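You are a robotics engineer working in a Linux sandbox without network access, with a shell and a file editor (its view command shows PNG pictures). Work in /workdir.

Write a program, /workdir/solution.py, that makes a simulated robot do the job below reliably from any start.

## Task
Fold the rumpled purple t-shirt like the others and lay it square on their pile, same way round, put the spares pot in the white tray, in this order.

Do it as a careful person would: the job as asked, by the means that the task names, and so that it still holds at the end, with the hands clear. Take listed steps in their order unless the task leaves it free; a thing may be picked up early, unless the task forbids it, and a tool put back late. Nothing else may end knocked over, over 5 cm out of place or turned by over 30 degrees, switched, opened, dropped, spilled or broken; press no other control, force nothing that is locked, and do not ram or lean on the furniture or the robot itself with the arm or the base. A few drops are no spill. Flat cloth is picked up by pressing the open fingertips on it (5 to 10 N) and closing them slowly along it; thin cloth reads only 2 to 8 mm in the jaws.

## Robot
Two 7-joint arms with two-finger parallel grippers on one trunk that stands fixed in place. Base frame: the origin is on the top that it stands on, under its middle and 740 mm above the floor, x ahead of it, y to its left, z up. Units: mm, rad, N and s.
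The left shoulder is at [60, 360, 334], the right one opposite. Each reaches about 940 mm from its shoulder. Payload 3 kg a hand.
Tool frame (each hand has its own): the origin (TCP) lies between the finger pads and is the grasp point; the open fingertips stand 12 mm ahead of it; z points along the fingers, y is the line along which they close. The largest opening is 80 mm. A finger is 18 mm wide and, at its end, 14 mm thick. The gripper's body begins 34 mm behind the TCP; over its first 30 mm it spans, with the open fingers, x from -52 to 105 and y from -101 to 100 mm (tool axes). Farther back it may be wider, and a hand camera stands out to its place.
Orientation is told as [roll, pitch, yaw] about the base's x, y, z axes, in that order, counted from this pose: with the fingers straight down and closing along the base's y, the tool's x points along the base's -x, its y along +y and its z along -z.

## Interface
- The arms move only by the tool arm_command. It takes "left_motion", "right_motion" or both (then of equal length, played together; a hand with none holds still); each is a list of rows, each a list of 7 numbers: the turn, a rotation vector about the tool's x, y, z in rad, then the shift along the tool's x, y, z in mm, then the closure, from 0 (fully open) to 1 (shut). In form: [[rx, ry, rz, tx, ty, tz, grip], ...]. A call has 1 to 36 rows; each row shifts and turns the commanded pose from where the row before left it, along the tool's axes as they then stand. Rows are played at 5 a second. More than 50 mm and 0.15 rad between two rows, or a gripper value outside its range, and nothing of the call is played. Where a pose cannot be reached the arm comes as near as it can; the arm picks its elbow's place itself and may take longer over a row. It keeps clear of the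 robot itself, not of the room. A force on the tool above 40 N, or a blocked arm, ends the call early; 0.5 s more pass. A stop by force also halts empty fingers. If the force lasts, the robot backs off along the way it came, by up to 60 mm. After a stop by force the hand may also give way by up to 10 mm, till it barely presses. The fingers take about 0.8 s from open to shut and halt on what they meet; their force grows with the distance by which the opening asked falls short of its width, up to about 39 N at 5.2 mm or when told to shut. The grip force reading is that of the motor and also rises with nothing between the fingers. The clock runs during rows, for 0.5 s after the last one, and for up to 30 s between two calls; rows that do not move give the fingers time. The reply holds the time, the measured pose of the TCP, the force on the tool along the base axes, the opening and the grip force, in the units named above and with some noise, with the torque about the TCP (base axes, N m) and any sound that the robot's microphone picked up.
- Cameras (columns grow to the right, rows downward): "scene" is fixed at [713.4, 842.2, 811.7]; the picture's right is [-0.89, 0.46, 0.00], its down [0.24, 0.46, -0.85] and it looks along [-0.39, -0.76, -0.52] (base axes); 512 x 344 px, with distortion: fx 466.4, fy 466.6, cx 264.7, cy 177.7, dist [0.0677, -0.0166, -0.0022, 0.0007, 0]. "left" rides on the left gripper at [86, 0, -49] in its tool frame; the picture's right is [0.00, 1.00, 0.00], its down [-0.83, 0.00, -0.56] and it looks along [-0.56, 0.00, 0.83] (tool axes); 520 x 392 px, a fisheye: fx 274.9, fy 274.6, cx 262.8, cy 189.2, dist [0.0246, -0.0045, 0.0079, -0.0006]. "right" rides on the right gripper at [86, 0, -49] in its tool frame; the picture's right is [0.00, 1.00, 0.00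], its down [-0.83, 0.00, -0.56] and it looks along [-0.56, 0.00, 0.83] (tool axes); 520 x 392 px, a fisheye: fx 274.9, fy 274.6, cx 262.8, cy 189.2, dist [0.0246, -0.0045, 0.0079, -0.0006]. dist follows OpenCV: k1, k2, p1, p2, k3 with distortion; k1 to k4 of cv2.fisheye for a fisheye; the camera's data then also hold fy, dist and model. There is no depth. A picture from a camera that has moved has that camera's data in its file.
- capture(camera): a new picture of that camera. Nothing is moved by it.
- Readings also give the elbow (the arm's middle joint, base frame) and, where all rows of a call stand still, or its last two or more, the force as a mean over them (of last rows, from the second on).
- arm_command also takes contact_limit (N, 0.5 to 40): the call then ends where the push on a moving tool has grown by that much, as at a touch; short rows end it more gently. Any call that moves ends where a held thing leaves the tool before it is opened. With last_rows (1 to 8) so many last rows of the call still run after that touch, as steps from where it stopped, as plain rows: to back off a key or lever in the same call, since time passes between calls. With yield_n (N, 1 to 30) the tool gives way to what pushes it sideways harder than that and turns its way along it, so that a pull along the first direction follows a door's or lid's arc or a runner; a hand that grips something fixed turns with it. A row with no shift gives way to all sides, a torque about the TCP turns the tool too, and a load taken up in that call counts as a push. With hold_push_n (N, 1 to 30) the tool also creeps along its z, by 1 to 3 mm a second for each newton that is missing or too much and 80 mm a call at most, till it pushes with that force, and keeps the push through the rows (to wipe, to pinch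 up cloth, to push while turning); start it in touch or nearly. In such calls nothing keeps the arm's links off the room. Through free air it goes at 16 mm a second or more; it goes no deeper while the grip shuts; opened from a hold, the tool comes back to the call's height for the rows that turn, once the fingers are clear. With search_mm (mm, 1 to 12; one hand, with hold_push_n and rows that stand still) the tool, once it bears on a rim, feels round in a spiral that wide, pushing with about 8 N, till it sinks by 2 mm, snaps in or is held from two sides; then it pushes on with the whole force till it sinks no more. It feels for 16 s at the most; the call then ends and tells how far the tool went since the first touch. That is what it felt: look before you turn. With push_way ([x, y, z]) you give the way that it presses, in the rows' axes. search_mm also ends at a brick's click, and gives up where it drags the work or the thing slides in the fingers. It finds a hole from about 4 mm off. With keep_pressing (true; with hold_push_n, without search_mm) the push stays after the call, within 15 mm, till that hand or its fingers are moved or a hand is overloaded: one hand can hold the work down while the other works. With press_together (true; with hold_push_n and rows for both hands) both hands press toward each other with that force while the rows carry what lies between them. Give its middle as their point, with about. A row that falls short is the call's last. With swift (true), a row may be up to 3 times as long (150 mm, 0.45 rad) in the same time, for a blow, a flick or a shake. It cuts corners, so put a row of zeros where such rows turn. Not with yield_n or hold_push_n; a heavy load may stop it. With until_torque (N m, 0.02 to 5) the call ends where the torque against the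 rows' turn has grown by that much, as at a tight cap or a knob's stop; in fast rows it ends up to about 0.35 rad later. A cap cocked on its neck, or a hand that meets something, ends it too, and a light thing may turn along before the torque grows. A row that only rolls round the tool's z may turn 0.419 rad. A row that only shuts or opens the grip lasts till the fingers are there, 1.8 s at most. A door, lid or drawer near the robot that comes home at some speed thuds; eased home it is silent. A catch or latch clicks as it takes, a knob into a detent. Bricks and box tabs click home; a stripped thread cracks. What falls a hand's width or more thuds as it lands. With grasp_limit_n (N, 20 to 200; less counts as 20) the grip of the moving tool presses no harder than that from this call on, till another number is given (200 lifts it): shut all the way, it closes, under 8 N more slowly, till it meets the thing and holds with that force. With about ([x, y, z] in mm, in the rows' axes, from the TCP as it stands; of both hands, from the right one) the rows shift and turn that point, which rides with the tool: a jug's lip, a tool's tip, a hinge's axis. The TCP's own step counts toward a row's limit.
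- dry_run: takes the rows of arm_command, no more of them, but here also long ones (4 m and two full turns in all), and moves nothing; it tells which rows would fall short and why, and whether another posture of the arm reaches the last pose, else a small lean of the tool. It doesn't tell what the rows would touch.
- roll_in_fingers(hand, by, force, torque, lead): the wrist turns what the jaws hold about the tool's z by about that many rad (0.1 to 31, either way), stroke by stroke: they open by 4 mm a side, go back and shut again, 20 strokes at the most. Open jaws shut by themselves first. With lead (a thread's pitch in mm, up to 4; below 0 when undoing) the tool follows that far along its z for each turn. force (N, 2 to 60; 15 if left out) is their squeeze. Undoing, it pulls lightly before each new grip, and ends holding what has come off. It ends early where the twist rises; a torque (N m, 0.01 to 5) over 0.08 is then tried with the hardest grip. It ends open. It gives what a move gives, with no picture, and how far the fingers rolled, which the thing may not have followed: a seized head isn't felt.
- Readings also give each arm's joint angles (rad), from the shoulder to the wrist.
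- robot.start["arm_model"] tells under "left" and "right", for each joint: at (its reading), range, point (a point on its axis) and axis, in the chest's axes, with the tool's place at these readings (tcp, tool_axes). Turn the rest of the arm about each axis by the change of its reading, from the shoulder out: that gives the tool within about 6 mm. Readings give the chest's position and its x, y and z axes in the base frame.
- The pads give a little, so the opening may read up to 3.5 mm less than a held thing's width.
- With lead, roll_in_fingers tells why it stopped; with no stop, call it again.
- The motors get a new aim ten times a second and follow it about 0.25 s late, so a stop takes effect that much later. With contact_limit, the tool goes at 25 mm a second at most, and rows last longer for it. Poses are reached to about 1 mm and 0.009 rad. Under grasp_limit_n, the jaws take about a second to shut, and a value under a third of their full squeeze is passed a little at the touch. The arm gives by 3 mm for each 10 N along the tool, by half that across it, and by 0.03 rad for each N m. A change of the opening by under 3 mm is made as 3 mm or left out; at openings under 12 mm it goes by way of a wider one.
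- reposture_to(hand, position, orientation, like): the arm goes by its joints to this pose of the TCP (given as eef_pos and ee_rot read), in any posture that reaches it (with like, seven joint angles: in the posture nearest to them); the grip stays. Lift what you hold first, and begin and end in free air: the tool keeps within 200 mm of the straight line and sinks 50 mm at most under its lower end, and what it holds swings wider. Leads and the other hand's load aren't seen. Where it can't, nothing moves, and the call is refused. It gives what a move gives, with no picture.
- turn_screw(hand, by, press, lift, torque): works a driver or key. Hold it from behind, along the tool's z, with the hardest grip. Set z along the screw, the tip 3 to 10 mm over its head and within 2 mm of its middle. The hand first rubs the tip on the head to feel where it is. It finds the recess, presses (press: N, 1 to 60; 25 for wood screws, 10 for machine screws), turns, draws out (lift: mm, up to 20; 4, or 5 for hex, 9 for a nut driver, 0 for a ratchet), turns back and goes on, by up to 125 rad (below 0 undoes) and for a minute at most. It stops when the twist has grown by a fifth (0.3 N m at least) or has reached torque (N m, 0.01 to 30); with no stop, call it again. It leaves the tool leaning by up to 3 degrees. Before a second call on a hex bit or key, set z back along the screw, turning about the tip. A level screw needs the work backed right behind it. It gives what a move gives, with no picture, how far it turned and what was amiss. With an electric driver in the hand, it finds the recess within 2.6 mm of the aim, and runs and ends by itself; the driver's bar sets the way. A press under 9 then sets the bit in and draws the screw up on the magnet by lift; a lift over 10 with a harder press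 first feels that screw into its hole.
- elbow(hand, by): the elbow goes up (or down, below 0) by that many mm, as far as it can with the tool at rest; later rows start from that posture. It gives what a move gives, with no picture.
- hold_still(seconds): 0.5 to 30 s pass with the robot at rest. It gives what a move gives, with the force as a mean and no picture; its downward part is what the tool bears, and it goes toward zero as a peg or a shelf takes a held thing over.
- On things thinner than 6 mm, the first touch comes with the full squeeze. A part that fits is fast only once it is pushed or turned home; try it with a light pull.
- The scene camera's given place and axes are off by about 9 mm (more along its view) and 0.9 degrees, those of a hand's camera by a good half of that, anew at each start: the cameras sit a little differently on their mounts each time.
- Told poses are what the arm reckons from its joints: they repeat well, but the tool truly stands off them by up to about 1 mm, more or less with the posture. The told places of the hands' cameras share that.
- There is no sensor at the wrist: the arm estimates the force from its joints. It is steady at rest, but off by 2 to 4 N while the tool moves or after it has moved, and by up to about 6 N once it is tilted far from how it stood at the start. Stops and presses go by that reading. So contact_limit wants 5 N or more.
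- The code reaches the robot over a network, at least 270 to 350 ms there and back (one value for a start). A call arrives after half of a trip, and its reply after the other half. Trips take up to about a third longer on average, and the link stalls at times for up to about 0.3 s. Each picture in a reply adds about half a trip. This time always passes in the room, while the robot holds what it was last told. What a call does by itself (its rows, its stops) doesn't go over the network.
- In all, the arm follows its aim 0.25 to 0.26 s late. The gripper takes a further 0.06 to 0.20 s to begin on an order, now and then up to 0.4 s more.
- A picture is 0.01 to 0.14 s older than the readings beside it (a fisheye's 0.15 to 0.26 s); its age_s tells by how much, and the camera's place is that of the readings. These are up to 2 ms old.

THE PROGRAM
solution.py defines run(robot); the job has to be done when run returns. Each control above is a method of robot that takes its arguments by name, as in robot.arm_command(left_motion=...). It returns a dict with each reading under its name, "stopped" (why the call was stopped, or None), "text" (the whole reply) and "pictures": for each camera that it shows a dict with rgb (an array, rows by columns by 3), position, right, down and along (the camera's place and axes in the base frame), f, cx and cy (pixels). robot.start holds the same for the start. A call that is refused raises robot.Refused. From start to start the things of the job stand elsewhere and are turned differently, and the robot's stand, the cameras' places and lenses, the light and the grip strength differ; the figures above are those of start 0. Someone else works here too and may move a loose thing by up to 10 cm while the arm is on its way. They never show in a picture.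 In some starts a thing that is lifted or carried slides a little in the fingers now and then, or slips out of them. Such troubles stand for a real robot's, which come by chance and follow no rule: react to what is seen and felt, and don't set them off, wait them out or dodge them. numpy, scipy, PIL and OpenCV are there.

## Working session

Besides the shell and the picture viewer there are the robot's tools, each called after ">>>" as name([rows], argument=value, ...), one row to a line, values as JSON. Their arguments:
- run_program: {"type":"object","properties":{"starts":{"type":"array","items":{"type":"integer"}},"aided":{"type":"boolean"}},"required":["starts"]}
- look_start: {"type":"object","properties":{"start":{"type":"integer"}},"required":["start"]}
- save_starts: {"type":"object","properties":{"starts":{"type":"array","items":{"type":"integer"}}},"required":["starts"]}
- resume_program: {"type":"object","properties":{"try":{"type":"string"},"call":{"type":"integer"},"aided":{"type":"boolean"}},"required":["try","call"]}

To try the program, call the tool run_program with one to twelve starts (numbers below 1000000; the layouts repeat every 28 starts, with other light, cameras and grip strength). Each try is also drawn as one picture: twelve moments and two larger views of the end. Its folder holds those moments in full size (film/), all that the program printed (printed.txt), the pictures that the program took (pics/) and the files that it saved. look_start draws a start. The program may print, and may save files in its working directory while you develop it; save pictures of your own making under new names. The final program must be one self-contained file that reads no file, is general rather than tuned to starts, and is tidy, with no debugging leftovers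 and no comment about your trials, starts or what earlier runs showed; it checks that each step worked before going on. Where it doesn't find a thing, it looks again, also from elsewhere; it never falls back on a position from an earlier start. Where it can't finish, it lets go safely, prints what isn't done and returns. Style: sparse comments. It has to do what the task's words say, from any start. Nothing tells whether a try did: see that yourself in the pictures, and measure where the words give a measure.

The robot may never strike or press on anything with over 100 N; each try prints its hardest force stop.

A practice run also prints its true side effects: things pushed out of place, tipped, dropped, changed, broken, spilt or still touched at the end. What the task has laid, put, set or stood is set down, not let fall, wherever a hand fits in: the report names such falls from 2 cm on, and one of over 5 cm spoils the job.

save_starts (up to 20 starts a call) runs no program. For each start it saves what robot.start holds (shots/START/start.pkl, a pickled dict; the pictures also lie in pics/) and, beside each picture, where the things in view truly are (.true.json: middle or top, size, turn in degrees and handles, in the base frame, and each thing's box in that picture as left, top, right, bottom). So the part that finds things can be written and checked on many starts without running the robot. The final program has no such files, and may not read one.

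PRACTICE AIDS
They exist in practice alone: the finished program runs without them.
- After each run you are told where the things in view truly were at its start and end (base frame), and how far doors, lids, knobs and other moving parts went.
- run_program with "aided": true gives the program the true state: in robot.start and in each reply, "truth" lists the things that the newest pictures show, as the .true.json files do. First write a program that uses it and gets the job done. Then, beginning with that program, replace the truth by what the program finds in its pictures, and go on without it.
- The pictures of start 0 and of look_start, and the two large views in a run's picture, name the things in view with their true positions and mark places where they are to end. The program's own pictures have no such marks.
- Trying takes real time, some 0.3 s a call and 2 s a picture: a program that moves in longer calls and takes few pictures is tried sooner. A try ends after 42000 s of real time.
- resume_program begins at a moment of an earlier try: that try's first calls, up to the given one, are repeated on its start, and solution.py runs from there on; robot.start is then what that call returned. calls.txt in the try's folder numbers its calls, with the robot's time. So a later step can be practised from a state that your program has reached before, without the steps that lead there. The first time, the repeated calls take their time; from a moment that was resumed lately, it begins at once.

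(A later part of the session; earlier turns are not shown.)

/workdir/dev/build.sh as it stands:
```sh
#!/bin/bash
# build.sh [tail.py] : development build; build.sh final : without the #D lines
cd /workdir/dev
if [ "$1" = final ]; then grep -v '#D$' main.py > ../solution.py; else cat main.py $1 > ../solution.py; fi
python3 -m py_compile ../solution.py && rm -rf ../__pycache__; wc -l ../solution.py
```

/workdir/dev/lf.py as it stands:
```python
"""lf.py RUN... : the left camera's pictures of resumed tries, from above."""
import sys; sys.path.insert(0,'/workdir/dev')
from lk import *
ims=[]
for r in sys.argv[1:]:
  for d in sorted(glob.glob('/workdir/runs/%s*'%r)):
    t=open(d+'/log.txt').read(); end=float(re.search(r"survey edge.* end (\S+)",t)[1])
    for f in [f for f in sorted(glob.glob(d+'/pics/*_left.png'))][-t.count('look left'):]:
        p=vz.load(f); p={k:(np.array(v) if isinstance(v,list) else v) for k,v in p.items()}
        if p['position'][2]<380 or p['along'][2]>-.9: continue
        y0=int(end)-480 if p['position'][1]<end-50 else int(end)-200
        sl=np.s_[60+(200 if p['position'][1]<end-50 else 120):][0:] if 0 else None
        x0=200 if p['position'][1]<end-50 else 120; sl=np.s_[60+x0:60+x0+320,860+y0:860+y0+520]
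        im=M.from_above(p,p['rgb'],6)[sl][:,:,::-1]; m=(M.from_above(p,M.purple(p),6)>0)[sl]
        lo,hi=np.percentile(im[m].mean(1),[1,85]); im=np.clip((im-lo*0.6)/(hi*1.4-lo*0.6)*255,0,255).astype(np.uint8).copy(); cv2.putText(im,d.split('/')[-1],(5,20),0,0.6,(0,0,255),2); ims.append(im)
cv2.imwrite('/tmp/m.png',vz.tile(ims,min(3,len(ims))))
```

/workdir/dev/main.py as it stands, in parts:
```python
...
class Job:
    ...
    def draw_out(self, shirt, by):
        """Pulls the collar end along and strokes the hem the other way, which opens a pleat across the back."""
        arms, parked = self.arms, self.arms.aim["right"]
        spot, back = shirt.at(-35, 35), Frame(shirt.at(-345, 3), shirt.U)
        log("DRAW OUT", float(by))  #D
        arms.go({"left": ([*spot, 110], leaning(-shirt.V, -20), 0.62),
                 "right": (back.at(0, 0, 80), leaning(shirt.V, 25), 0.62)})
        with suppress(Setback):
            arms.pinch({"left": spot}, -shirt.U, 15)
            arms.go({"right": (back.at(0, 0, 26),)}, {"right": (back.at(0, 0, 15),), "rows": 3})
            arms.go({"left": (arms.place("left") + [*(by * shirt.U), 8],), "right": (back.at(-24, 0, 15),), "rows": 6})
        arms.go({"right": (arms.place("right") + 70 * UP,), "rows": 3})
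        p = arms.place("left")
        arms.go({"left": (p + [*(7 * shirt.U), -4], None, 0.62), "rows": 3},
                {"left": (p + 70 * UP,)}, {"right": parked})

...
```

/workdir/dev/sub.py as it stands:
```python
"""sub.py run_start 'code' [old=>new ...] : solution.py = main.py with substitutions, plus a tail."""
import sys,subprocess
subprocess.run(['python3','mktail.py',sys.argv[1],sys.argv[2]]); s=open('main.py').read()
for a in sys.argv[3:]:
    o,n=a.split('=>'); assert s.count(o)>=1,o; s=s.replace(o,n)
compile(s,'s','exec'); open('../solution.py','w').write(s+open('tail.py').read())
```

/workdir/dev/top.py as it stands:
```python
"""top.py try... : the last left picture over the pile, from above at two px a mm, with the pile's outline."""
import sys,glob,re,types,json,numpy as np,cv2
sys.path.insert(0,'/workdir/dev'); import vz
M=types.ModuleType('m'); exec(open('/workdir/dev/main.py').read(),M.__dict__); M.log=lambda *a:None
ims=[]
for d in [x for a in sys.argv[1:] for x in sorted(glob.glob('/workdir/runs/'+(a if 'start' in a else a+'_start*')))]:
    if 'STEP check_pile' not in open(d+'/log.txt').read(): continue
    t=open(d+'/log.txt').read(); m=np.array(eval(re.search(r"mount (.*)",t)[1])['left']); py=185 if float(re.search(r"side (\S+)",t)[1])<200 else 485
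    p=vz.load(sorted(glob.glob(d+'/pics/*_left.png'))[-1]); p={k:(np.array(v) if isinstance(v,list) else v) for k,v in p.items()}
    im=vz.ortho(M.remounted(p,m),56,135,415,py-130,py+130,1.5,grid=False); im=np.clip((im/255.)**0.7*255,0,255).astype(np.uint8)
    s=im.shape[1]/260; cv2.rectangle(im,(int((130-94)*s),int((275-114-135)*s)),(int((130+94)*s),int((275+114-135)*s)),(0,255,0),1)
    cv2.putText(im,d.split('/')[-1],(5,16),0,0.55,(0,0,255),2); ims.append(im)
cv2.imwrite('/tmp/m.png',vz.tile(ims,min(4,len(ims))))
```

>>> resume_program(try="073_start167", call=45, aided=true)

```text
start 167: the program ran to its end; ended at 258 s after 56 calls; force stops 0; side effects: none; picture: runs/082_start167/film.png
truly, at the start (base frame, mm): purple t-shirt middle [306.0, 72.0, 22.0], its own corners (two of the hem, then the upper outer ends) [[361.0, 72.0, 3.0], [300.0, 68.0, 2.0], [302.0, 142.0, 1.0], [297.0, -51.0, 2.0]], the middle of its top edge [249.0, 59.0, 2.0], 22% lying open; spares pot middle [245.0, -368.0, 17.0], turned -82.0 degrees; order tray top [205.0, -147.0, 4.0], turned 155.0 degrees
truly, at the end (base frame, mm): purple t-shirt middle [281.0, 486.0, 56.0], its own corners (two of the hem, then the upper outer ends) [[188.0, 464.0, 47.0], [196.0, 503.0, 43.0], [221.0, 427.0, 68.0], [242.0, 552.0, 59.0]], the middle of its top edge [169.0, 473.0, 43.0], 25% lying open; spares pot middle [245.0, -368.0, 17.0], turned -82.0 degrees; order tray top [205.0, -147.0, 4.0], turned 155.0 degrees; folded purple t-shirt middle [275.0, 485.0, 31.0], turned 91.0 degrees; folded purple t-shirt middle [265.0, 481.0, 10.0], turned 89.0 degrees; white tray middle [205.0, -147.0, 11.0], turned 155.0 degrees
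```

```bash
cd /workdir/dev; python3 lf.py 082; cat /workdir/runs/082*/log.txt | cut -c1-200 | head -22; tail -4 /workdir/runs/082*/log.txt | cut -c1-300
```

```text
survey edge 470.0 pile [279.35, 483.33] [1.0, 0.03] side 386.33 end 376.15 pot None mount {'left': [-0.5483826348609544, 0.6613198868954779, -1.295406157653461, 0.001983489096041696, 0.002729406674874
STEP fold_far_side
  l settle t=109.5 [402.8, 152.6, 341.4] q [0.5, -0.1, -0.1, 2.1, 0.2, 1.7, 0.4] dev 0.06 None
  l n=1 t=110.5 [402.8, 152.7, 341.4] off [-0.1, -0.45, 0.11] w 47.9 F [-0.3, 0.3, 0.7] q [0.5, -0.1, -0.1, 2.1, 0.2, 1.7, 0.4]
   look left [([[467.0, -61.0, 8.0], [305.0, -55.0, 5.0], [420.0, 282.0, 9.0], [490.0, 231.0, -130.0]], [374.0, 343.0, 2.0], [[471.0, 328.0, 1.0], [278.0, 327.0, 14.0], [254.0, -38.0, 8.0], [467.0, -6
shirt neck [373.86, 354.38] hem [469.0, -61.0] diag 426.13 axis 84.09 near v [-84, -88, -87, -85, -74, -88, -93]
DRAW OUT 21.77
  l n=12 t=114.9 [404.8, 315.9, 109.7] off [-0.27, -0.06, -0.3] w 29.0 F [1.2, 0.1, 1.7] q [0.3, 0.0, -0.2, 2.7, 0.0, 0.8, 0.0]
  r n=12 t=114.9 [340.7, 11.0, 80.4] off [-0.62, 0.1, 0.4] w 30.4 F [-1.1, -0.8, -0.4] q [0.5, 0.4, 0.3, 2.3, 0.3, 0.8, -2.5]
  l n=10 t=123.3 [406.5, 315.1, 18.1] off [1.43, -0.86, 3.1] w 3.5 F [0.7, -1.9, 10.6] q [0.2, 0.3, -0.1, 2.6, 0.1, 0.5, -0.1]
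  r n=5 t=125.2 [340.9, 11.4, 17.1] off [-0.42, 0.5, 2.1] w 30.4 F [0.1, 0.4, 7.6] q [0.5, 0.5, 0.3, 2.3, 0.3, 0.6, -2.5]
  l n=6 t=127.2 [407.1, 336.9, 23.2] off [-0.22, -0.72, 0.2] w 3.5 F [1.0, -0.7, 0.9] q [0.2, 0.3, -0.1, 2.6, 0.1, 0.6, -0.1]
  r n=6 t=127.2 [339.4, -11.1, 17.4] off [0.55, 1.87, 2.4] w 30.4 F [0.3, 4.9, 5.7] q [0.5, 0.5, 0.3, 2.3, 0.3, 0.6, -2.6]
  r n=3 t=128.7 [337.0, -13.1, 85.3] off [-1.85, -0.13, 0.3] w 30.4 F [1.0, 1.2, 0.2] q [0.4, 0.3, 0.3, 2.4, 0.3, 0.8, -2.5]
  l n=17 t=133.0 [407.1, 337.2, 93.0] off [-0.22, -0.42, 0.0] w 30.4 F [1.3, 0.0, 0.4] q [0.2, 0.1, -0.2, 2.7, 0.0, 0.7, -0.0]
  r n=17 t=133.0 [468.8, -243.6, 220.6] off [-0.3, 0.1, 0.8] w 39.5 F [0.4, 2.2, -0.8] q [0.2, -0.1, 0.1, 2.5, 0.1, 0.9, -1.4]
  l settle t=135.3 [402.6, 152.9, 341.6] q [0.4, -0.1, 0.0, 2.1, 0.2, 1.7, 0.4] dev 0.02 None
  l n=1 t=136.8 [402.7, 153.1, 341.3] off [-0.2, -0.05, 0.01] w 47.6 F [1.3, 2.0, 1.7] q [0.4, -0.1, 0.0, 2.1, 0.2, 1.7, 0.4]
   look left [([[475.0, -60.0, 4.0], [335.0, -35.0, 7.0], [430.0, 308.0, 9.0], [476.0, 256.0, -139.0]], [381.0, 368.0, 2.0], [[474.0, 349.0, -1.0], [283.0, 355.0, 11.0], [264.0, -28.0, 14.0], [475.0, 
shirt neck [379.88, 375.99] hem [475.0, -63.0] diag 449.17 axis 83.41 near v [-73, -79, -78, -78, -76, -89, -94]
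  l n=7 t=140.2 [599.5, 354.2, 199.9] off [-0.5, 0.21, -0.1] w 79.8 F [1.6, -0.9, 1.4] q [0.2, 0.3, -0.2, 1.9, 0.1, 1.2, 0.7]
  r n=7 t=140.2 [466.8, -50.9, 90.2] off [-1.2, 0.6, 0.2] w 29.4 F [0.3, 1.4, -0.8] q [0.5, 0.3, 0.1, 2.4, -0.1, 0.4, -0.9]
  l n=1 t=257.0 [388.2, 485.3, 321.0] off [-0.02, 0.02, -0.29] w 47.9 F [-0.5, 0.9, 0.3] q [-0.3, -0.2, 0.0, 2.3, -0.2, 1.6, -0.2]
   look left [([[188.0, 464.0, 47.0], [196.0, 503.0, 43.0], [221.0, 427.0, 68.0], [242.0, 552.0, 59.0]], [169.0, 473.0, 43.0], [[374.0, 409.0, 64.0], [377.0, 563.0, 67.0], [186.0, 573.0, 56.0], [173.0, 395.0, 59.0]], 75.0)]
   skew 0.32 -0.06
final [275.46, 483.32] [1.0, -0.01] 221.7 184.02 from [279.35, 483.33] heart 1.96
```

View /tmp/m.png

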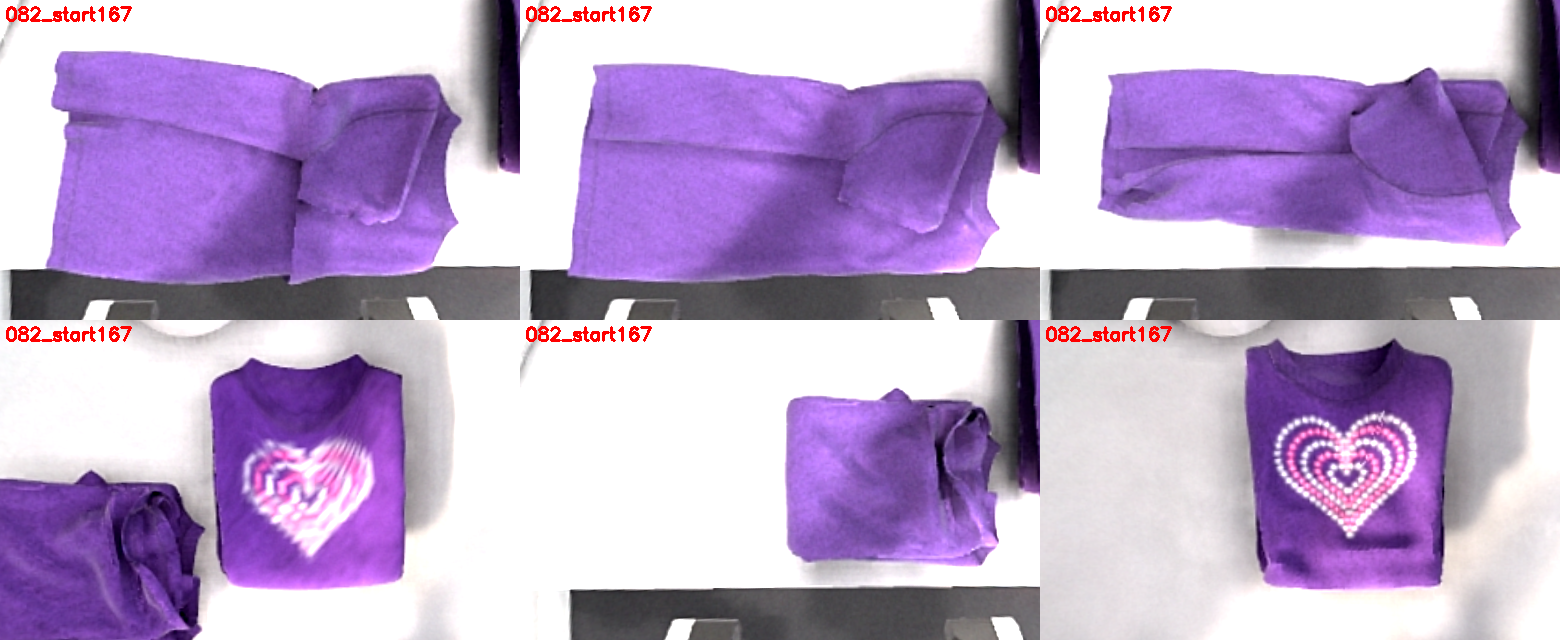

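```bash
cd /workdir/dev; cp main.py main_082.py
python3 sub.py 073_start167 'for s in (job.fold_far_side, job.fold_in_half, job.lay_on_pile, job.check_pile):
    log("STEP", s.__name__); s()' 'shirt.at(-345, 3)=>shirt.at(-345, -25)'
```

```text
(no output)
```

>>> resume_program(try="073_start167", call=45, aided=true)

```text
start 167: the program ran to its end; ended at 250 s after 56 calls; force stops 0; side effects: none; picture: runs/083_start167/film.png
truly, at the start (base frame, mm): purple t-shirt middle [306.0, 72.0, 22.0], its own corners (two of the hem, then the upper outer ends) [[361.0, 72.0, 3.0], [300.0, 68.0, 2.0], [302.0, 142.0, 1.0], [297.0, -51.0, 2.0]], the middle of its top edge [249.0, 59.0, 2.0], 22% lying open; spares pot middle [245.0, -368.0, 17.0], turned -82.0 degrees; order tray top [205.0, -147.0, 4.0], turned 155.0 degrees
truly, at the end (base frame, mm): purple t-shirt middle [279.0, 484.0, 56.0], its own corners (two of the hem, then the upper outer ends) [[194.0, 457.0, 52.0], [189.0, 522.0, 43.0], [253.0, 415.0, 69.0], [242.0, 535.0, 60.0]], the middle of its top edge [165.0, 489.0, 43.0], 26% lying open; spares pot middle [245.0, -368.0, 17.0], turned -82.0 degrees; order tray top [205.0, -147.0, 4.0], turned 155.0 degrees; folded purple t-shirt middle [277.0, 484.0, 31.0], turned 92.0 degrees; folded purple t-shirt middle [267.0, 480.0, 10.0], turned 89.0 degrees; white tray middle [205.0, -147.0, 11.0], turned 155.0 degrees
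```

```bash
cd /workdir/dev; python3 lf.py 083; grep -h "shirt neck\|^final\|Trace\|Error" /workdir/runs/083*/log.txt | cut -c1-200
```

```text
shirt neck [373.86, 354.38] hem [469.0, -61.0] diag 426.13 axis 84.09 near v [-84, -88, -87, -85, -74, -88, -93]
shirt neck [377.86, 376.12] hem [480.0, -60.0] diag 447.92 axis 84.37 near v [-90, -87, -83, -79, -71, -78, -75]
final [275.34, 483.73] [1.0, -0.03] 226.03 187.36 from [279.35, 483.33] heart -5.48
```

View /tmp/m.png

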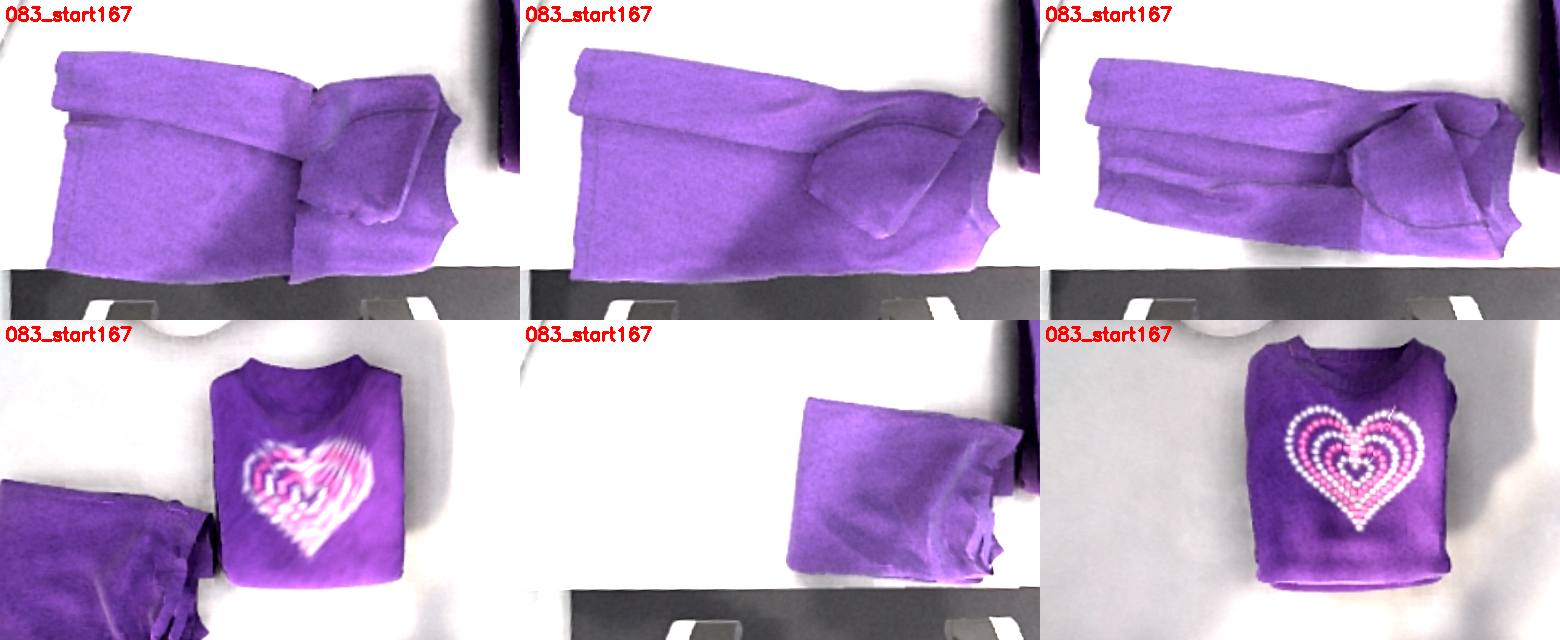

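```bash
cd /workdir/dev; sed -i 's/shirt.at(-345, 3)/shirt.at(-345, -25)/; s/back.at(-24, 0, 15)/back.at(-22, 0, 15)/' main.py; grep -n -A14 "def draw_out" main.py; cp main.py main_084.py; ./build.sh; cat rep.sh
```

```text
774:    def draw_out(self, shirt, by):
775-        """Pulls the collar end along and strokes the hem the other way, which opens a pleat across the back."""
776-        arms, parked = self.arms, self.arms.aim["right"]
777-        spot, back = shirt.at(-35, 35), Frame(shirt.at(-345, -25), shirt.U)
778-        log("DRAW OUT", float(by))  #D
779-        arms.go({"left": ([*spot, 110], leaning(-shirt.V, -20), 0.62),
780-                 "right": (back.at(0, 0, 80), leaning(shirt.V, 25), 0.62)})
781-        with suppress(Setback):
782-            arms.pinch({"left": spot}, -shirt.U, 15)
783-            arms.go({"right": (back.at(0, 0, 26),)}, {"right": (back.at(0, 0, 15),), "rows": 3})
784-            arms.go({"left": (arms.place("left") + [*(by * shirt.U), 8],), "right": (back.at(-22, 0, 15),), "rows": 6})
785-        arms.go({"right": (arms.place("right") + 70 * UP,), "rows": 3})
786-        p = arms.place("left")
787-        arms.go({"left": (p + [*(7 * shirt.U), -4], None, 0.62), "rows": 3},
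788-                {"left": (p + 70 * UP,)}, {"right": parked})
1131 ../solution.py
#!/bin/bash
# rep.sh run : one line a try
cd /workdir/runs; python3 - "$@" <<'Q'
import glob,re,sys
for d in sorted([x for a in sys.argv[1:] for x in glob.glob(a+'_start*')],key=lambda d:int(d.split('start')[1])):
    t=open(d+'/log.txt').read(); g=lambda p:(re.findall(p,t) or ['-'])[-1]; r=lambda x:x if x=='-' or x=='None' else '%.0f'%float(x)
    sp=re.search(r"\nstrip.* hem (\S+) \S+ top (\S+) sides (.*)",t); w=sp and [b-a for a,b in eval(sp[3])]
    s=t[t.index('\npacket'):] if '\npacket' in t else ''; L=re.findall(r"  ([lr]) n=\d+ t=\S+ \[.*?\] off \[.*?\] w (\S+)",s); L=[x[1] for x in L if float(x[1])<20][2:4]
    ev=[e[:60] for e in re.findall(r"(EMPTY.*|MISSED|SETBACK.*|RESULT FAILED.*|would meet the other arm; short by \S+|the force on the tool passed|blocked.*|leant on.*)",t)]
    print(d.split('start')[1],'edge',g(r"survey edge (\S+)"),'nv',g(r"near v (.*)").replace(' ',''),'fold',r(g(r"far fold \S+ (\S+)")),'len',sp and round(float(sp[2])-float(sp[1])),str(w).replace(' ',''),'grip',*L,'rise',r(g(r"rise (\S+)")),'size',r(g(r"final \[.*?\] \[.*?\] (\S+)")),r(g(r"final \[.*?\] \[.*?\] \S+ (\S+)")),'heart',r(g(r"final.* heart (\S+)")),*ev)
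Q
```

>>> run_program(starts=[144,145,146,147,148,149,150,151,152,153,154,155])

```text
start 144: the program ran to its end; ended at 264 s after 115 calls; force stops 0; side effects: none; picture: runs/084_start144/film.png
truly, at the start (base frame, mm): purple t-shirt middle [252.0, -136.0, 22.0], its own corners (two of the hem, then the upper outer ends) [[303.0, -112.0, 3.0], [248.0, -142.0, 2.0], [219.0, -74.0, 1.0], [297.0, -250.0, 2.0]], the middle of its top edge [207.0, -171.0, 2.0], 22% lying open; spares pot middle [251.0, -412.0, 17.0], turned -67.0 degrees; order tray top [132.0, -645.0, 4.0], turned 135.0 degrees; white tray middle [132.0, -645.0, 11.0], turned 135.0 degrees
truly, at the end (base frame, mm): purple t-shirt middle [280.0, 189.0, 57.0], its own corners (two of the hem, then the upper outer ends) [[191.0, 154.0, 45.0], [192.0, 216.0, 49.0], [231.0, 139.0, 71.0], [226.0, 252.0, 69.0]], the middle of its top edge [176.0, 187.0, 43.0], 25% lying open; spares pot middle [131.0, -647.0, 21.0], turned -67.0 degrees; order tray top [132.0, -645.0, 4.0], turned 135.0 degrees; white tray middle [132.0, -645.0, 11.0], turned 135.0 degrees; folded purple t-shirt middle [275.0, 185.0, 31.0], turned 91.0 degrees; folded purple t-shirt middle [265.0, 181.0, 10.0], turned 89.0 degrees

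start 145: the program ran to its end; ended at 264 s after 113 calls; force stops 0; side effects: none; picture: runs/084_start145/film.png
truly, at the start (base frame, mm): purple t-shirt middle [270.0, 14.0, 22.0], its own corners (two of the hem, then the upper outer ends) [[309.0, 54.0, 3.0], [268.0, 7.0, 2.0], [217.0, 60.0, 1.0], [352.0, -78.0, 1.0]], the middle of its top edge [239.0, -35.0, 2.0], 22% lying open; spares pot middle [168.0, -218.0, 17.0], turned 78.0 degrees; order tray top [343.0, -257.0, 4.0], turned 10.0 degrees; white tray middle [343.0, -257.0, 11.0], turned 10.0 degrees
truly, at the end (base frame, mm): purple t-shirt middle [282.0, 486.0, 56.0], its own corners (two of the hem, then the upper outer ends) [[195.0, 430.0, 51.0], [192.0, 530.0, 43.0], [235.0, 431.0, 65.0], [241.0, 541.0, 52.0]], the middle of its top edge [169.0, 474.0, 43.0], 26% lying open; spares pot middle [338.0, -256.0, 21.0], turned 28.0 degrees; order tray top [343.0, -257.0, 4.0], turned 10.0 degrees; white tray middle [343.0, -257.0, 11.0], turned 10.0 degrees; folded purple t-shirt middle [275.0, 485.0, 31.0], turned 91.0 degrees; folded purple t-shirt middle [265.0, 481.0, 10.0], turned 89.0 degrees

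start 146: the program ran to its end; ended at 263 s after 113 calls; force stops 0; side effects: none; picture: runs/084_start146/film.png
truly, at the start (base frame, mm): purple t-shirt middle [197.0, 118.0, 22.0], its own corners (two of the hem, then the upper outer ends) [[252.0, 131.0, 3.0], [192.0, 113.0, 2.0], [178.0, 186.0, 1.0], [217.0, -3.0, 1.0]], the middle of its top edge [145.0, 93.0, 2.0], 22% lying open; spares pot middle [201.0, -173.0, 17.0], turned 126.0 degrees; order tray top [340.0, -311.0, 4.0], turned -65.0 degrees; white tray middle [340.0, -311.0, 11.0], turned -65.0 degrees
truly, at the end (base frame, mm): purple t-shirt middle [283.0, 484.0, 56.0], its own corners (two of the hem, then the upper outer ends) [[200.0, 447.0, 50.0], [213.0, 533.0, 54.0], [241.0, 427.0, 75.0], [242.0, 535.0, 58.0]], the middle of its top edge [172.0, 486.0, 43.0], 27% lying open; spares pot middle [337.0, -319.0, 21.0], turned 126.0 degrees; order tray top [340.0, -311.0, 4.0], turned -65.0 degrees; white tray middle [340.0, -311.0, 11.0], turned -65.0 degrees; folded purple t-shirt middle [275.0, 485.0, 31.0], turned 91.0 degrees; folded purple t-shirt middle [265.0, 481.0, 10.0], turned 89.0 degrees

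start 147: the program ran to its end; ended at 271 s after 113 calls; force stops 0; side effects: none; picture: runs/084_start147/film.png
truly, at the start (base frame, mm): purple t-shirt middle [321.0, -172.0, 22.0], its own corners (two of the hem, then the upper outer ends) [[367.0, -140.0, 3.0], [318.0, -179.0, 2.0], [277.0, -118.0, 1.0], [386.0, -277.0, 2.0]], the middle of its top edge [283.0, -215.0, 2.0], 22% lying open; spares pot middle [137.0, -615.0, 17.0], turned -33.0 degrees; order tray top [338.0, -449.0, 4.0], turned -4.0 degrees
truly, at the end (base frame, mm): purple t-shirt middle [280.0, 184.0, 56.0], its own corners (two of the hem, then the upper outer ends) [[190.0, 151.0, 48.0], [201.0, 239.0, 47.0], [237.0, 126.0, 73.0], [221.0, 246.0, 54.0]], the middle of its top edge [166.0, 181.0, 43.0], 25% lying open; spares pot middle [338.0, -448.0, 21.0], turned -34.0 degrees; order tray top [338.0, -449.0, 4.0], turned -4.0 degrees; white tray middle [338.0, -449.0, 11.0], turned -4.0 degrees; folded purple t-shirt middle [277.0, 185.0, 31.0], turned 91.0 degrees; folded purple t-shirt middle [266.0, 180.0, 10.0], turned 89.0 degrees

start 148: the program ran to its end; ended at 273 s after 113 calls; force stops 0; side effects: none; picture: runs/084_start148/film.png
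truly, at the start (base frame, mm): purple t-shirt middle [214.0, 146.0, 22.0], its own corners (two of the hem, then the upper outer ends) [[255.0, 184.0, 3.0], [212.0, 139.0, 2.0], [164.0, 195.0, 1.0], [291.0, 50.0, 2.0]], the middle of its top edge [181.0, 99.0, 2.0], 22% lying open; spares pot middle [166.0, -131.0, 17.0], turned 176.0 degrees; order tray top [312.0, -290.0, 4.0], turned 127.0 degrees; white tray middle [312.0, -290.0, 11.0], turned 127.0 degrees
truly, at the end (base frame, mm): purple t-shirt middle [281.0, 488.0, 56.0], its own corners (two of the hem, then the upper outer ends) [[188.0, 460.0, 56.0], [194.0, 545.0, 43.0], [245.0, 427.0, 60.0], [249.0, 549.0, 54.0]], the middle of its top edge [169.0, 487.0, 43.0], 26% lying open; spares pot middle [310.0, -293.0, 21.0], turned 176.0 degrees; order tray top [312.0, -290.0, 4.0], turned 127.0 degrees; white tray middle [312.0, -290.0, 11.0], turned 127.0 degrees; folded purple t-shirt middle [275.0, 485.0, 31.0], turned 91.0 degrees; folded purple t-shirt middle [265.0, 481.0, 10.0], turned 89.0 degrees

start 149: the program ran to its end; ended at 296 s after 130 calls; force stops 0; side effects: none; picture: runs/084_start149/film.png
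truly, at the start (base frame, mm): purple t-shirt middle [305.0, 34.0, 22.0], its own corners (two of the hem, then the upper outer ends) [[354.0, 60.0, 3.0], [301.0, 28.0, 2.0], [269.0, 95.0, 1.0], [354.0, -79.0, 2.0]], the middle of its top edge [261.0, -3.0, 2.0], 22% lying open; spares pot middle [95.0, -211.0, 17.0], turned -94.0 degrees; order tray top [231.0, -282.0, 4.0], turned 91.0 degrees; white tray middle [231.0, -282.0, 11.0], turned 91.0 degrees
truly, at the end (base frame, mm): purple t-shirt middle [279.0, 481.0, 55.0], its own corners (two of the hem, then the upper outer ends) [[194.0, 453.0, 46.0], [199.0, 530.0, 52.0], [234.0, 418.0, 62.0], [216.0, 546.0, 53.0]], the middle of its top edge [162.0, 451.0, 41.0], 28% lying open; spares pot middle [233.0, -285.0, 21.0], turned -84.0 degrees; order tray top [231.0, -282.0, 4.0], turned 91.0 degrees; white tray middle [231.0, -282.0, 11.0], turned 91.0 degrees; folded purple t-shirt middle [275.0, 485.0, 31.0], turned 91.0 degrees; folded purple t-shirt middle [265.0, 481.0, 10.0], turned 89.0 degrees

start 150: the program ran to its end; ended at 296 s after 124 calls; force stops 0; side effects: none; picture: runs/084_start150/film.png
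truly, at the start (base frame, mm): purple t-shirt middle [302.0, 28.0, 22.0], its own corners (two of the hem, then the upper outer ends) [[357.0, 41.0, 3.0], [297.0, 23.0, 2.0], [283.0, 96.0, 1.0], [322.0, -93.0, 2.0]], the middle of its top edge [250.0, 3.0, 2.0], 22% lying open; spares pot middle [104.0, -170.0, 17.0], turned -29.0 degrees; order tray top [342.0, -178.0, 4.0], turned 96.0 degrees; white tray middle [342.0, -178.0, 11.0], turned 96.0 degrees
truly, at the end (base frame, mm): purple t-shirt middle [283.0, 487.0, 54.0], its own corners (two of the hem, then the upper outer ends) [[197.0, 418.0, 56.0], [178.0, 524.0, 46.0], [250.0, 426.0, 62.0], [229.0, 536.0, 57.0]], the middle of its top edge [170.0, 499.0, 45.0], 27% lying open; spares pot middle [341.0, -180.0, 21.0], turned -69.0 degrees; order tray top [342.0, -178.0, 4.0], turned 96.0 degrees; white tray middle [342.0, -178.0, 11.0], turned 96.0 degrees; folded purple t-shirt middle [275.0, 485.0, 31.0], turned 91.0 degrees; folded purple t-shirt middle [265.0, 481.0, 10.0], turned 89.0 degrees

start 151: the program ran to its end; ended at 270 s after 113 calls; force stops 0; side effects: none; picture: runs/084_start151/film.png
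truly, at the start (base frame, mm): purple t-shirt middle [235.0, 48.0, 22.0], its own corners (two of the hem, then the upper outer ends) [[290.0, 53.0, 3.0], [229.0, 44.0, 2.0], [225.0, 118.0, 1.0], [237.0, -75.0, 1.0]], the middle of its top edge [180.0, 31.0, 2.0], 22% lying open; spares pot middle [147.0, -187.0, 17.0], turned 108.0 degrees; order tray top [281.0, -291.0, 4.0], turned 59.0 degrees; white tray middle [281.0, -291.0, 11.0], turned 59.0 degrees
truly, at the end (base frame, mm): purple t-shirt middle [280.0, 486.0, 56.0], its own corners (two of the hem, then the upper outer ends) [[194.0, 447.0, 44.0], [194.0, 516.0, 47.0], [234.0, 426.0, 67.0], [242.0, 549.0, 57.0]], the middle of its top edge [164.0, 478.0, 43.0], 26% lying open; spares pot middle [281.0, -298.0, 21.0], turned 69.0 degrees; order tray top [281.0, -291.0, 4.0], turned 59.0 degrees; white tray middle [281.0, -291.0, 11.0], turned 59.0 degrees; folded purple t-shirt middle [275.0, 485.0, 31.0], turned 91.0 degrees; folded purple t-shirt middle [265.0, 481.0, 10.0], turned 89.0 degrees

start 152: the program ran to its end; ended at 264 s after 113 calls; force stops 0; side effects: none; picture: runs/084_start152/film.png
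truly, at the start (base frame, mm): purple t-shirt middle [284.0, 91.0, 22.0], its own corners (two of the hem, then the upper outer ends) [[339.0, 96.0, 3.0], [278.0, 87.0, 2.0], [273.0, 161.0, 1.0], [287.0, -32.0, 2.0]], the middle of its top edge [229.0, 73.0, 2.0], 22% lying open; spares pot middle [48.0, -167.0, 17.0], turned -101.0 degrees; order tray top [300.0, -259.0, 4.0], turned 111.0 degrees; white tray middle [300.0, -259.0, 11.0], turned 111.0 degrees
truly, at the end (base frame, mm): purple t-shirt middle [279.0, 483.0, 56.0], its own corners (two of the hem, then the upper outer ends) [[198.0, 446.0, 44.0], [199.0, 537.0, 58.0], [240.0, 421.0, 69.0], [240.0, 554.0, 58.0]], the middle of its top edge [170.0, 463.0, 43.0], 25% lying open; spares pot middle [290.0, -256.0, 21.0], turned -121.0 degrees; order tray top [300.0, -259.0, 4.0], turned 111.0 degrees; white tray middle [300.0, -259.0, 11.0], turned 111.0 degrees; folded purple t-shirt middle [275.0, 485.0, 31.0], turned 91.0 degrees; folded purple t-shirt middle [265.0, 481.0, 10.0], turned 89.0 degrees

start 153: the program ran to its end; ended at 264 s after 126 calls; force stops 0; side effects: none; picture: runs/084_start153/film.png
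truly, at the start (base frame, mm): purple t-shirt middle [280.0, 43.0, 22.0], its own corners (two of the hem, then the upper outer ends) [[334.0, 54.0, 3.0], [274.0, 39.0, 2.0], [263.0, 111.0, 1.0], [295.0, -79.0, 2.0]], the middle of its top edge [227.0, 20.0, 2.0], 22% lying open; spares pot middle [120.0, -233.0, 17.0], turned 157.0 degrees; order tray top [307.0, -194.0, 4.0], turned -44.0 degrees; white tray middle [307.0, -194.0, 11.0], turned -44.0 degrees
truly, at the end (base frame, mm): purple t-shirt middle [283.0, 485.0, 55.0], its own corners (two of the hem, then the upper outer ends) [[193.0, 450.0, 51.0], [188.0, 523.0, 50.0], [238.0, 427.0, 63.0], [242.0, 543.0, 60.0]], the middle of its top edge [168.0, 489.0, 43.0], 26% lying open; spares pot middle [298.0, -198.0, 21.0], turned 137.0 degrees; order tray top [307.0, -194.0, 4.0], turned -44.0 degrees; white tray middle [307.0, -194.0, 11.0], turned -44.0 degrees; folded purple t-shirt middle [275.0, 485.0, 31.0], turned 91.0 degrees; folded purple t-shirt middle [265.0, 481.0, 10.0], turned 89.0 degrees

start 154: the program ran to its end; ended at 282 s after 130 calls; force stops 0; side effects: none; picture: runs/084_start154/film.png
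truly, at the start (base frame, mm): purple t-shirt middle [300.0, -230.0, 22.0], its own corners (two of the hem, then the upper outer ends) [[355.0, -222.0, 3.0], [295.0, -234.0, 2.0], [286.0, -161.0, 1.0], [310.0, -352.0, 2.0]], the middle of its top edge [246.0, -251.0, 2.0], 22% lying open; spares pot middle [153.0, -620.0, 17.0], turned 41.0 degrees; order tray top [336.0, -552.0, 4.0], turned 117.0 degrees; white tray middle [336.0, -552.0, 11.0], turned 117.0 degrees
truly, at the end (base frame, mm): purple t-shirt middle [278.0, 182.0, 55.0], its own corners (two of the hem, then the upper outer ends) [[194.0, 149.0, 44.0], [208.0, 240.0, 56.0], [230.0, 121.0, 66.0], [237.0, 236.0, 57.0]], the middle of its top edge [155.0, 174.0, 35.0], 28% lying open; spares pot middle [336.0, -550.0, 21.0], turned 38.0 degrees; order tray top [336.0, -552.0, 4.0], turned 117.0 degrees; white tray middle [336.0, -552.0, 11.0], turned 117.0 degrees; folded purple t-shirt middle [275.0, 185.0, 31.0], turned 91.0 degrees; folded purple t-shirt middle [265.0, 181.0, 10.0], turned 89.0 degrees

start 155: the program ran to its end; ended at 267 s after 113 calls; force stops 0; side effects: none; picture: runs/084_start155/film.png
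truly, at the start (base frame, mm): purple t-shirt middle [242.0, 20.0, 22.0], its own corners (two of the hem, then the upper outer ends) [[295.0, 36.0, 3.0], [237.0, 15.0, 2.0], [218.0, 86.0, 1.0], [269.0, -100.0, 2.0]], the middle of its top edge [191.0, -8.0, 2.0], 22% lying open; spares pot middle [168.0, -202.0, 17.0], turned 45.0 degrees; order tray top [316.0, -244.0, 4.0], turned -169.0 degrees; white tray middle [316.0, -244.0, 11.0], turned -169.0 degrees
truly, at the end (base frame, mm): purple t-shirt middle [280.0, 489.0, 54.0], its own corners (two of the hem, then the upper outer ends) [[189.0, 461.0, 52.0], [189.0, 514.0, 47.0], [231.0, 431.0, 61.0], [253.0, 556.0, 60.0]], the middle of its top edge [162.0, 480.0, 42.0], 26% lying open; spares pot middle [317.0, -246.0, 21.0], turned 14.0 degrees; order tray top [316.0, -244.0, 4.0], turned -169.0 degrees; white tray middle [316.0, -244.0, 11.0], turned -169.0 degrees; folded purple t-shirt middle [275.0, 485.0, 31.0], turned 91.0 degrees; folded purple t-shirt middle [265.0, 481.0, 10.0], turned 89.0 degrees
```

```bash
cd /workdir/dev; ./rep.sh 084; cat /workdir/runs/084*/printed.txt; grep -c "DRAW OUT" /workdir/runs/084*/log.txt | grep -v ":0"; python3 top.py 084
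```

```text
144 edge 474.0 nv [-89,-94,-93,-87,-86,-92,-95] fold 73 len 423 [157,162,166,161,159,172,169] grip 7.0 7.0 rise 0 size 220 188 heart 1
145 edge 473.0 nv [-96,-96,-95,-85,-82,-91,-87] fold 74 len 422 [157,165,169,166,161,171,166] grip 6.6 6.9 rise 0 size 225 198 heart 3
146 edge 470.0 nv [-81,-92,-89,-85,-73,-83,-83] fold 81 len 421 [149,169,166,164,157,164,163] grip 6.7 8.1 rise 2 size 221 197 heart -3
147 edge 470.0 nv [-82,-95,-93,-84,-76,-92,-94] fold 73 len 413 [145,158,160,153,146,174,162] grip 7.1 6.5 rise 8 size 219 184 heart 7
148 edge 471.0 nv [-85,-92,-92,-87,-79,-89,-89] fold 75 len 426 [149,165,171,169,159,168,164] grip 7.8 7.5 rise 5 size 223 191 heart 1
149 edge 470.0 nv [-90,-94,-92,-86,-82,-92,-95] fold 73 len 413 [158,162,162,158,150,170,160] grip 6.3 7.0 rise -1 size 229 200 heart 18 SETBACK what was held slipped from the fingers
150 edge 470.0 nv [-92,-90,-84,-80,-72,-76,-75] fold 88 len 418 [155,164,166,166,160,164,163] grip 7.2 6.9 rise 0 size 223 198 heart -18
151 edge 472.0 nv [-83,-85,-83,-81,-77,-88,-89] fold 75 len 414 [162,167,162,160,154,170,168] grip 7.7 6.2 rise 8 size 226 184 heart 0
152 edge 474.0 nv [-91,-93,-93,-87,-82,-92,-94] fold 73 len 423 [164,169,165,162,153,179,162] grip 6.8 6.5 rise -1 size 222 192 heart 17
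153 edge 470.0 nv [-91,-90,-87,-83,-76,-81,-85] fold 83 len 415 [163,168,170,167,163,168,172] grip 6.5 7.5 rise 5 size 222 182 heart -3
154 edge 467.0 nv [-91,-93,-88,-80,-72,-79,-80] fold 85 len 413 [155,166,166,163,161,166,164] grip 6.5 7.0 rise 3 size 219 191 heart 3 SETBACK what was held slipped from the fingers
155 edge 470.0 nv [-83,-85,-84,-81,-81,-90,-93] fold 73 len 415 [163,164,165,163,161,170,174] grip 6.5 7.1 rise 1 size 228 185 heart 0
/workdir/runs/084_start150/log.txt:1
```

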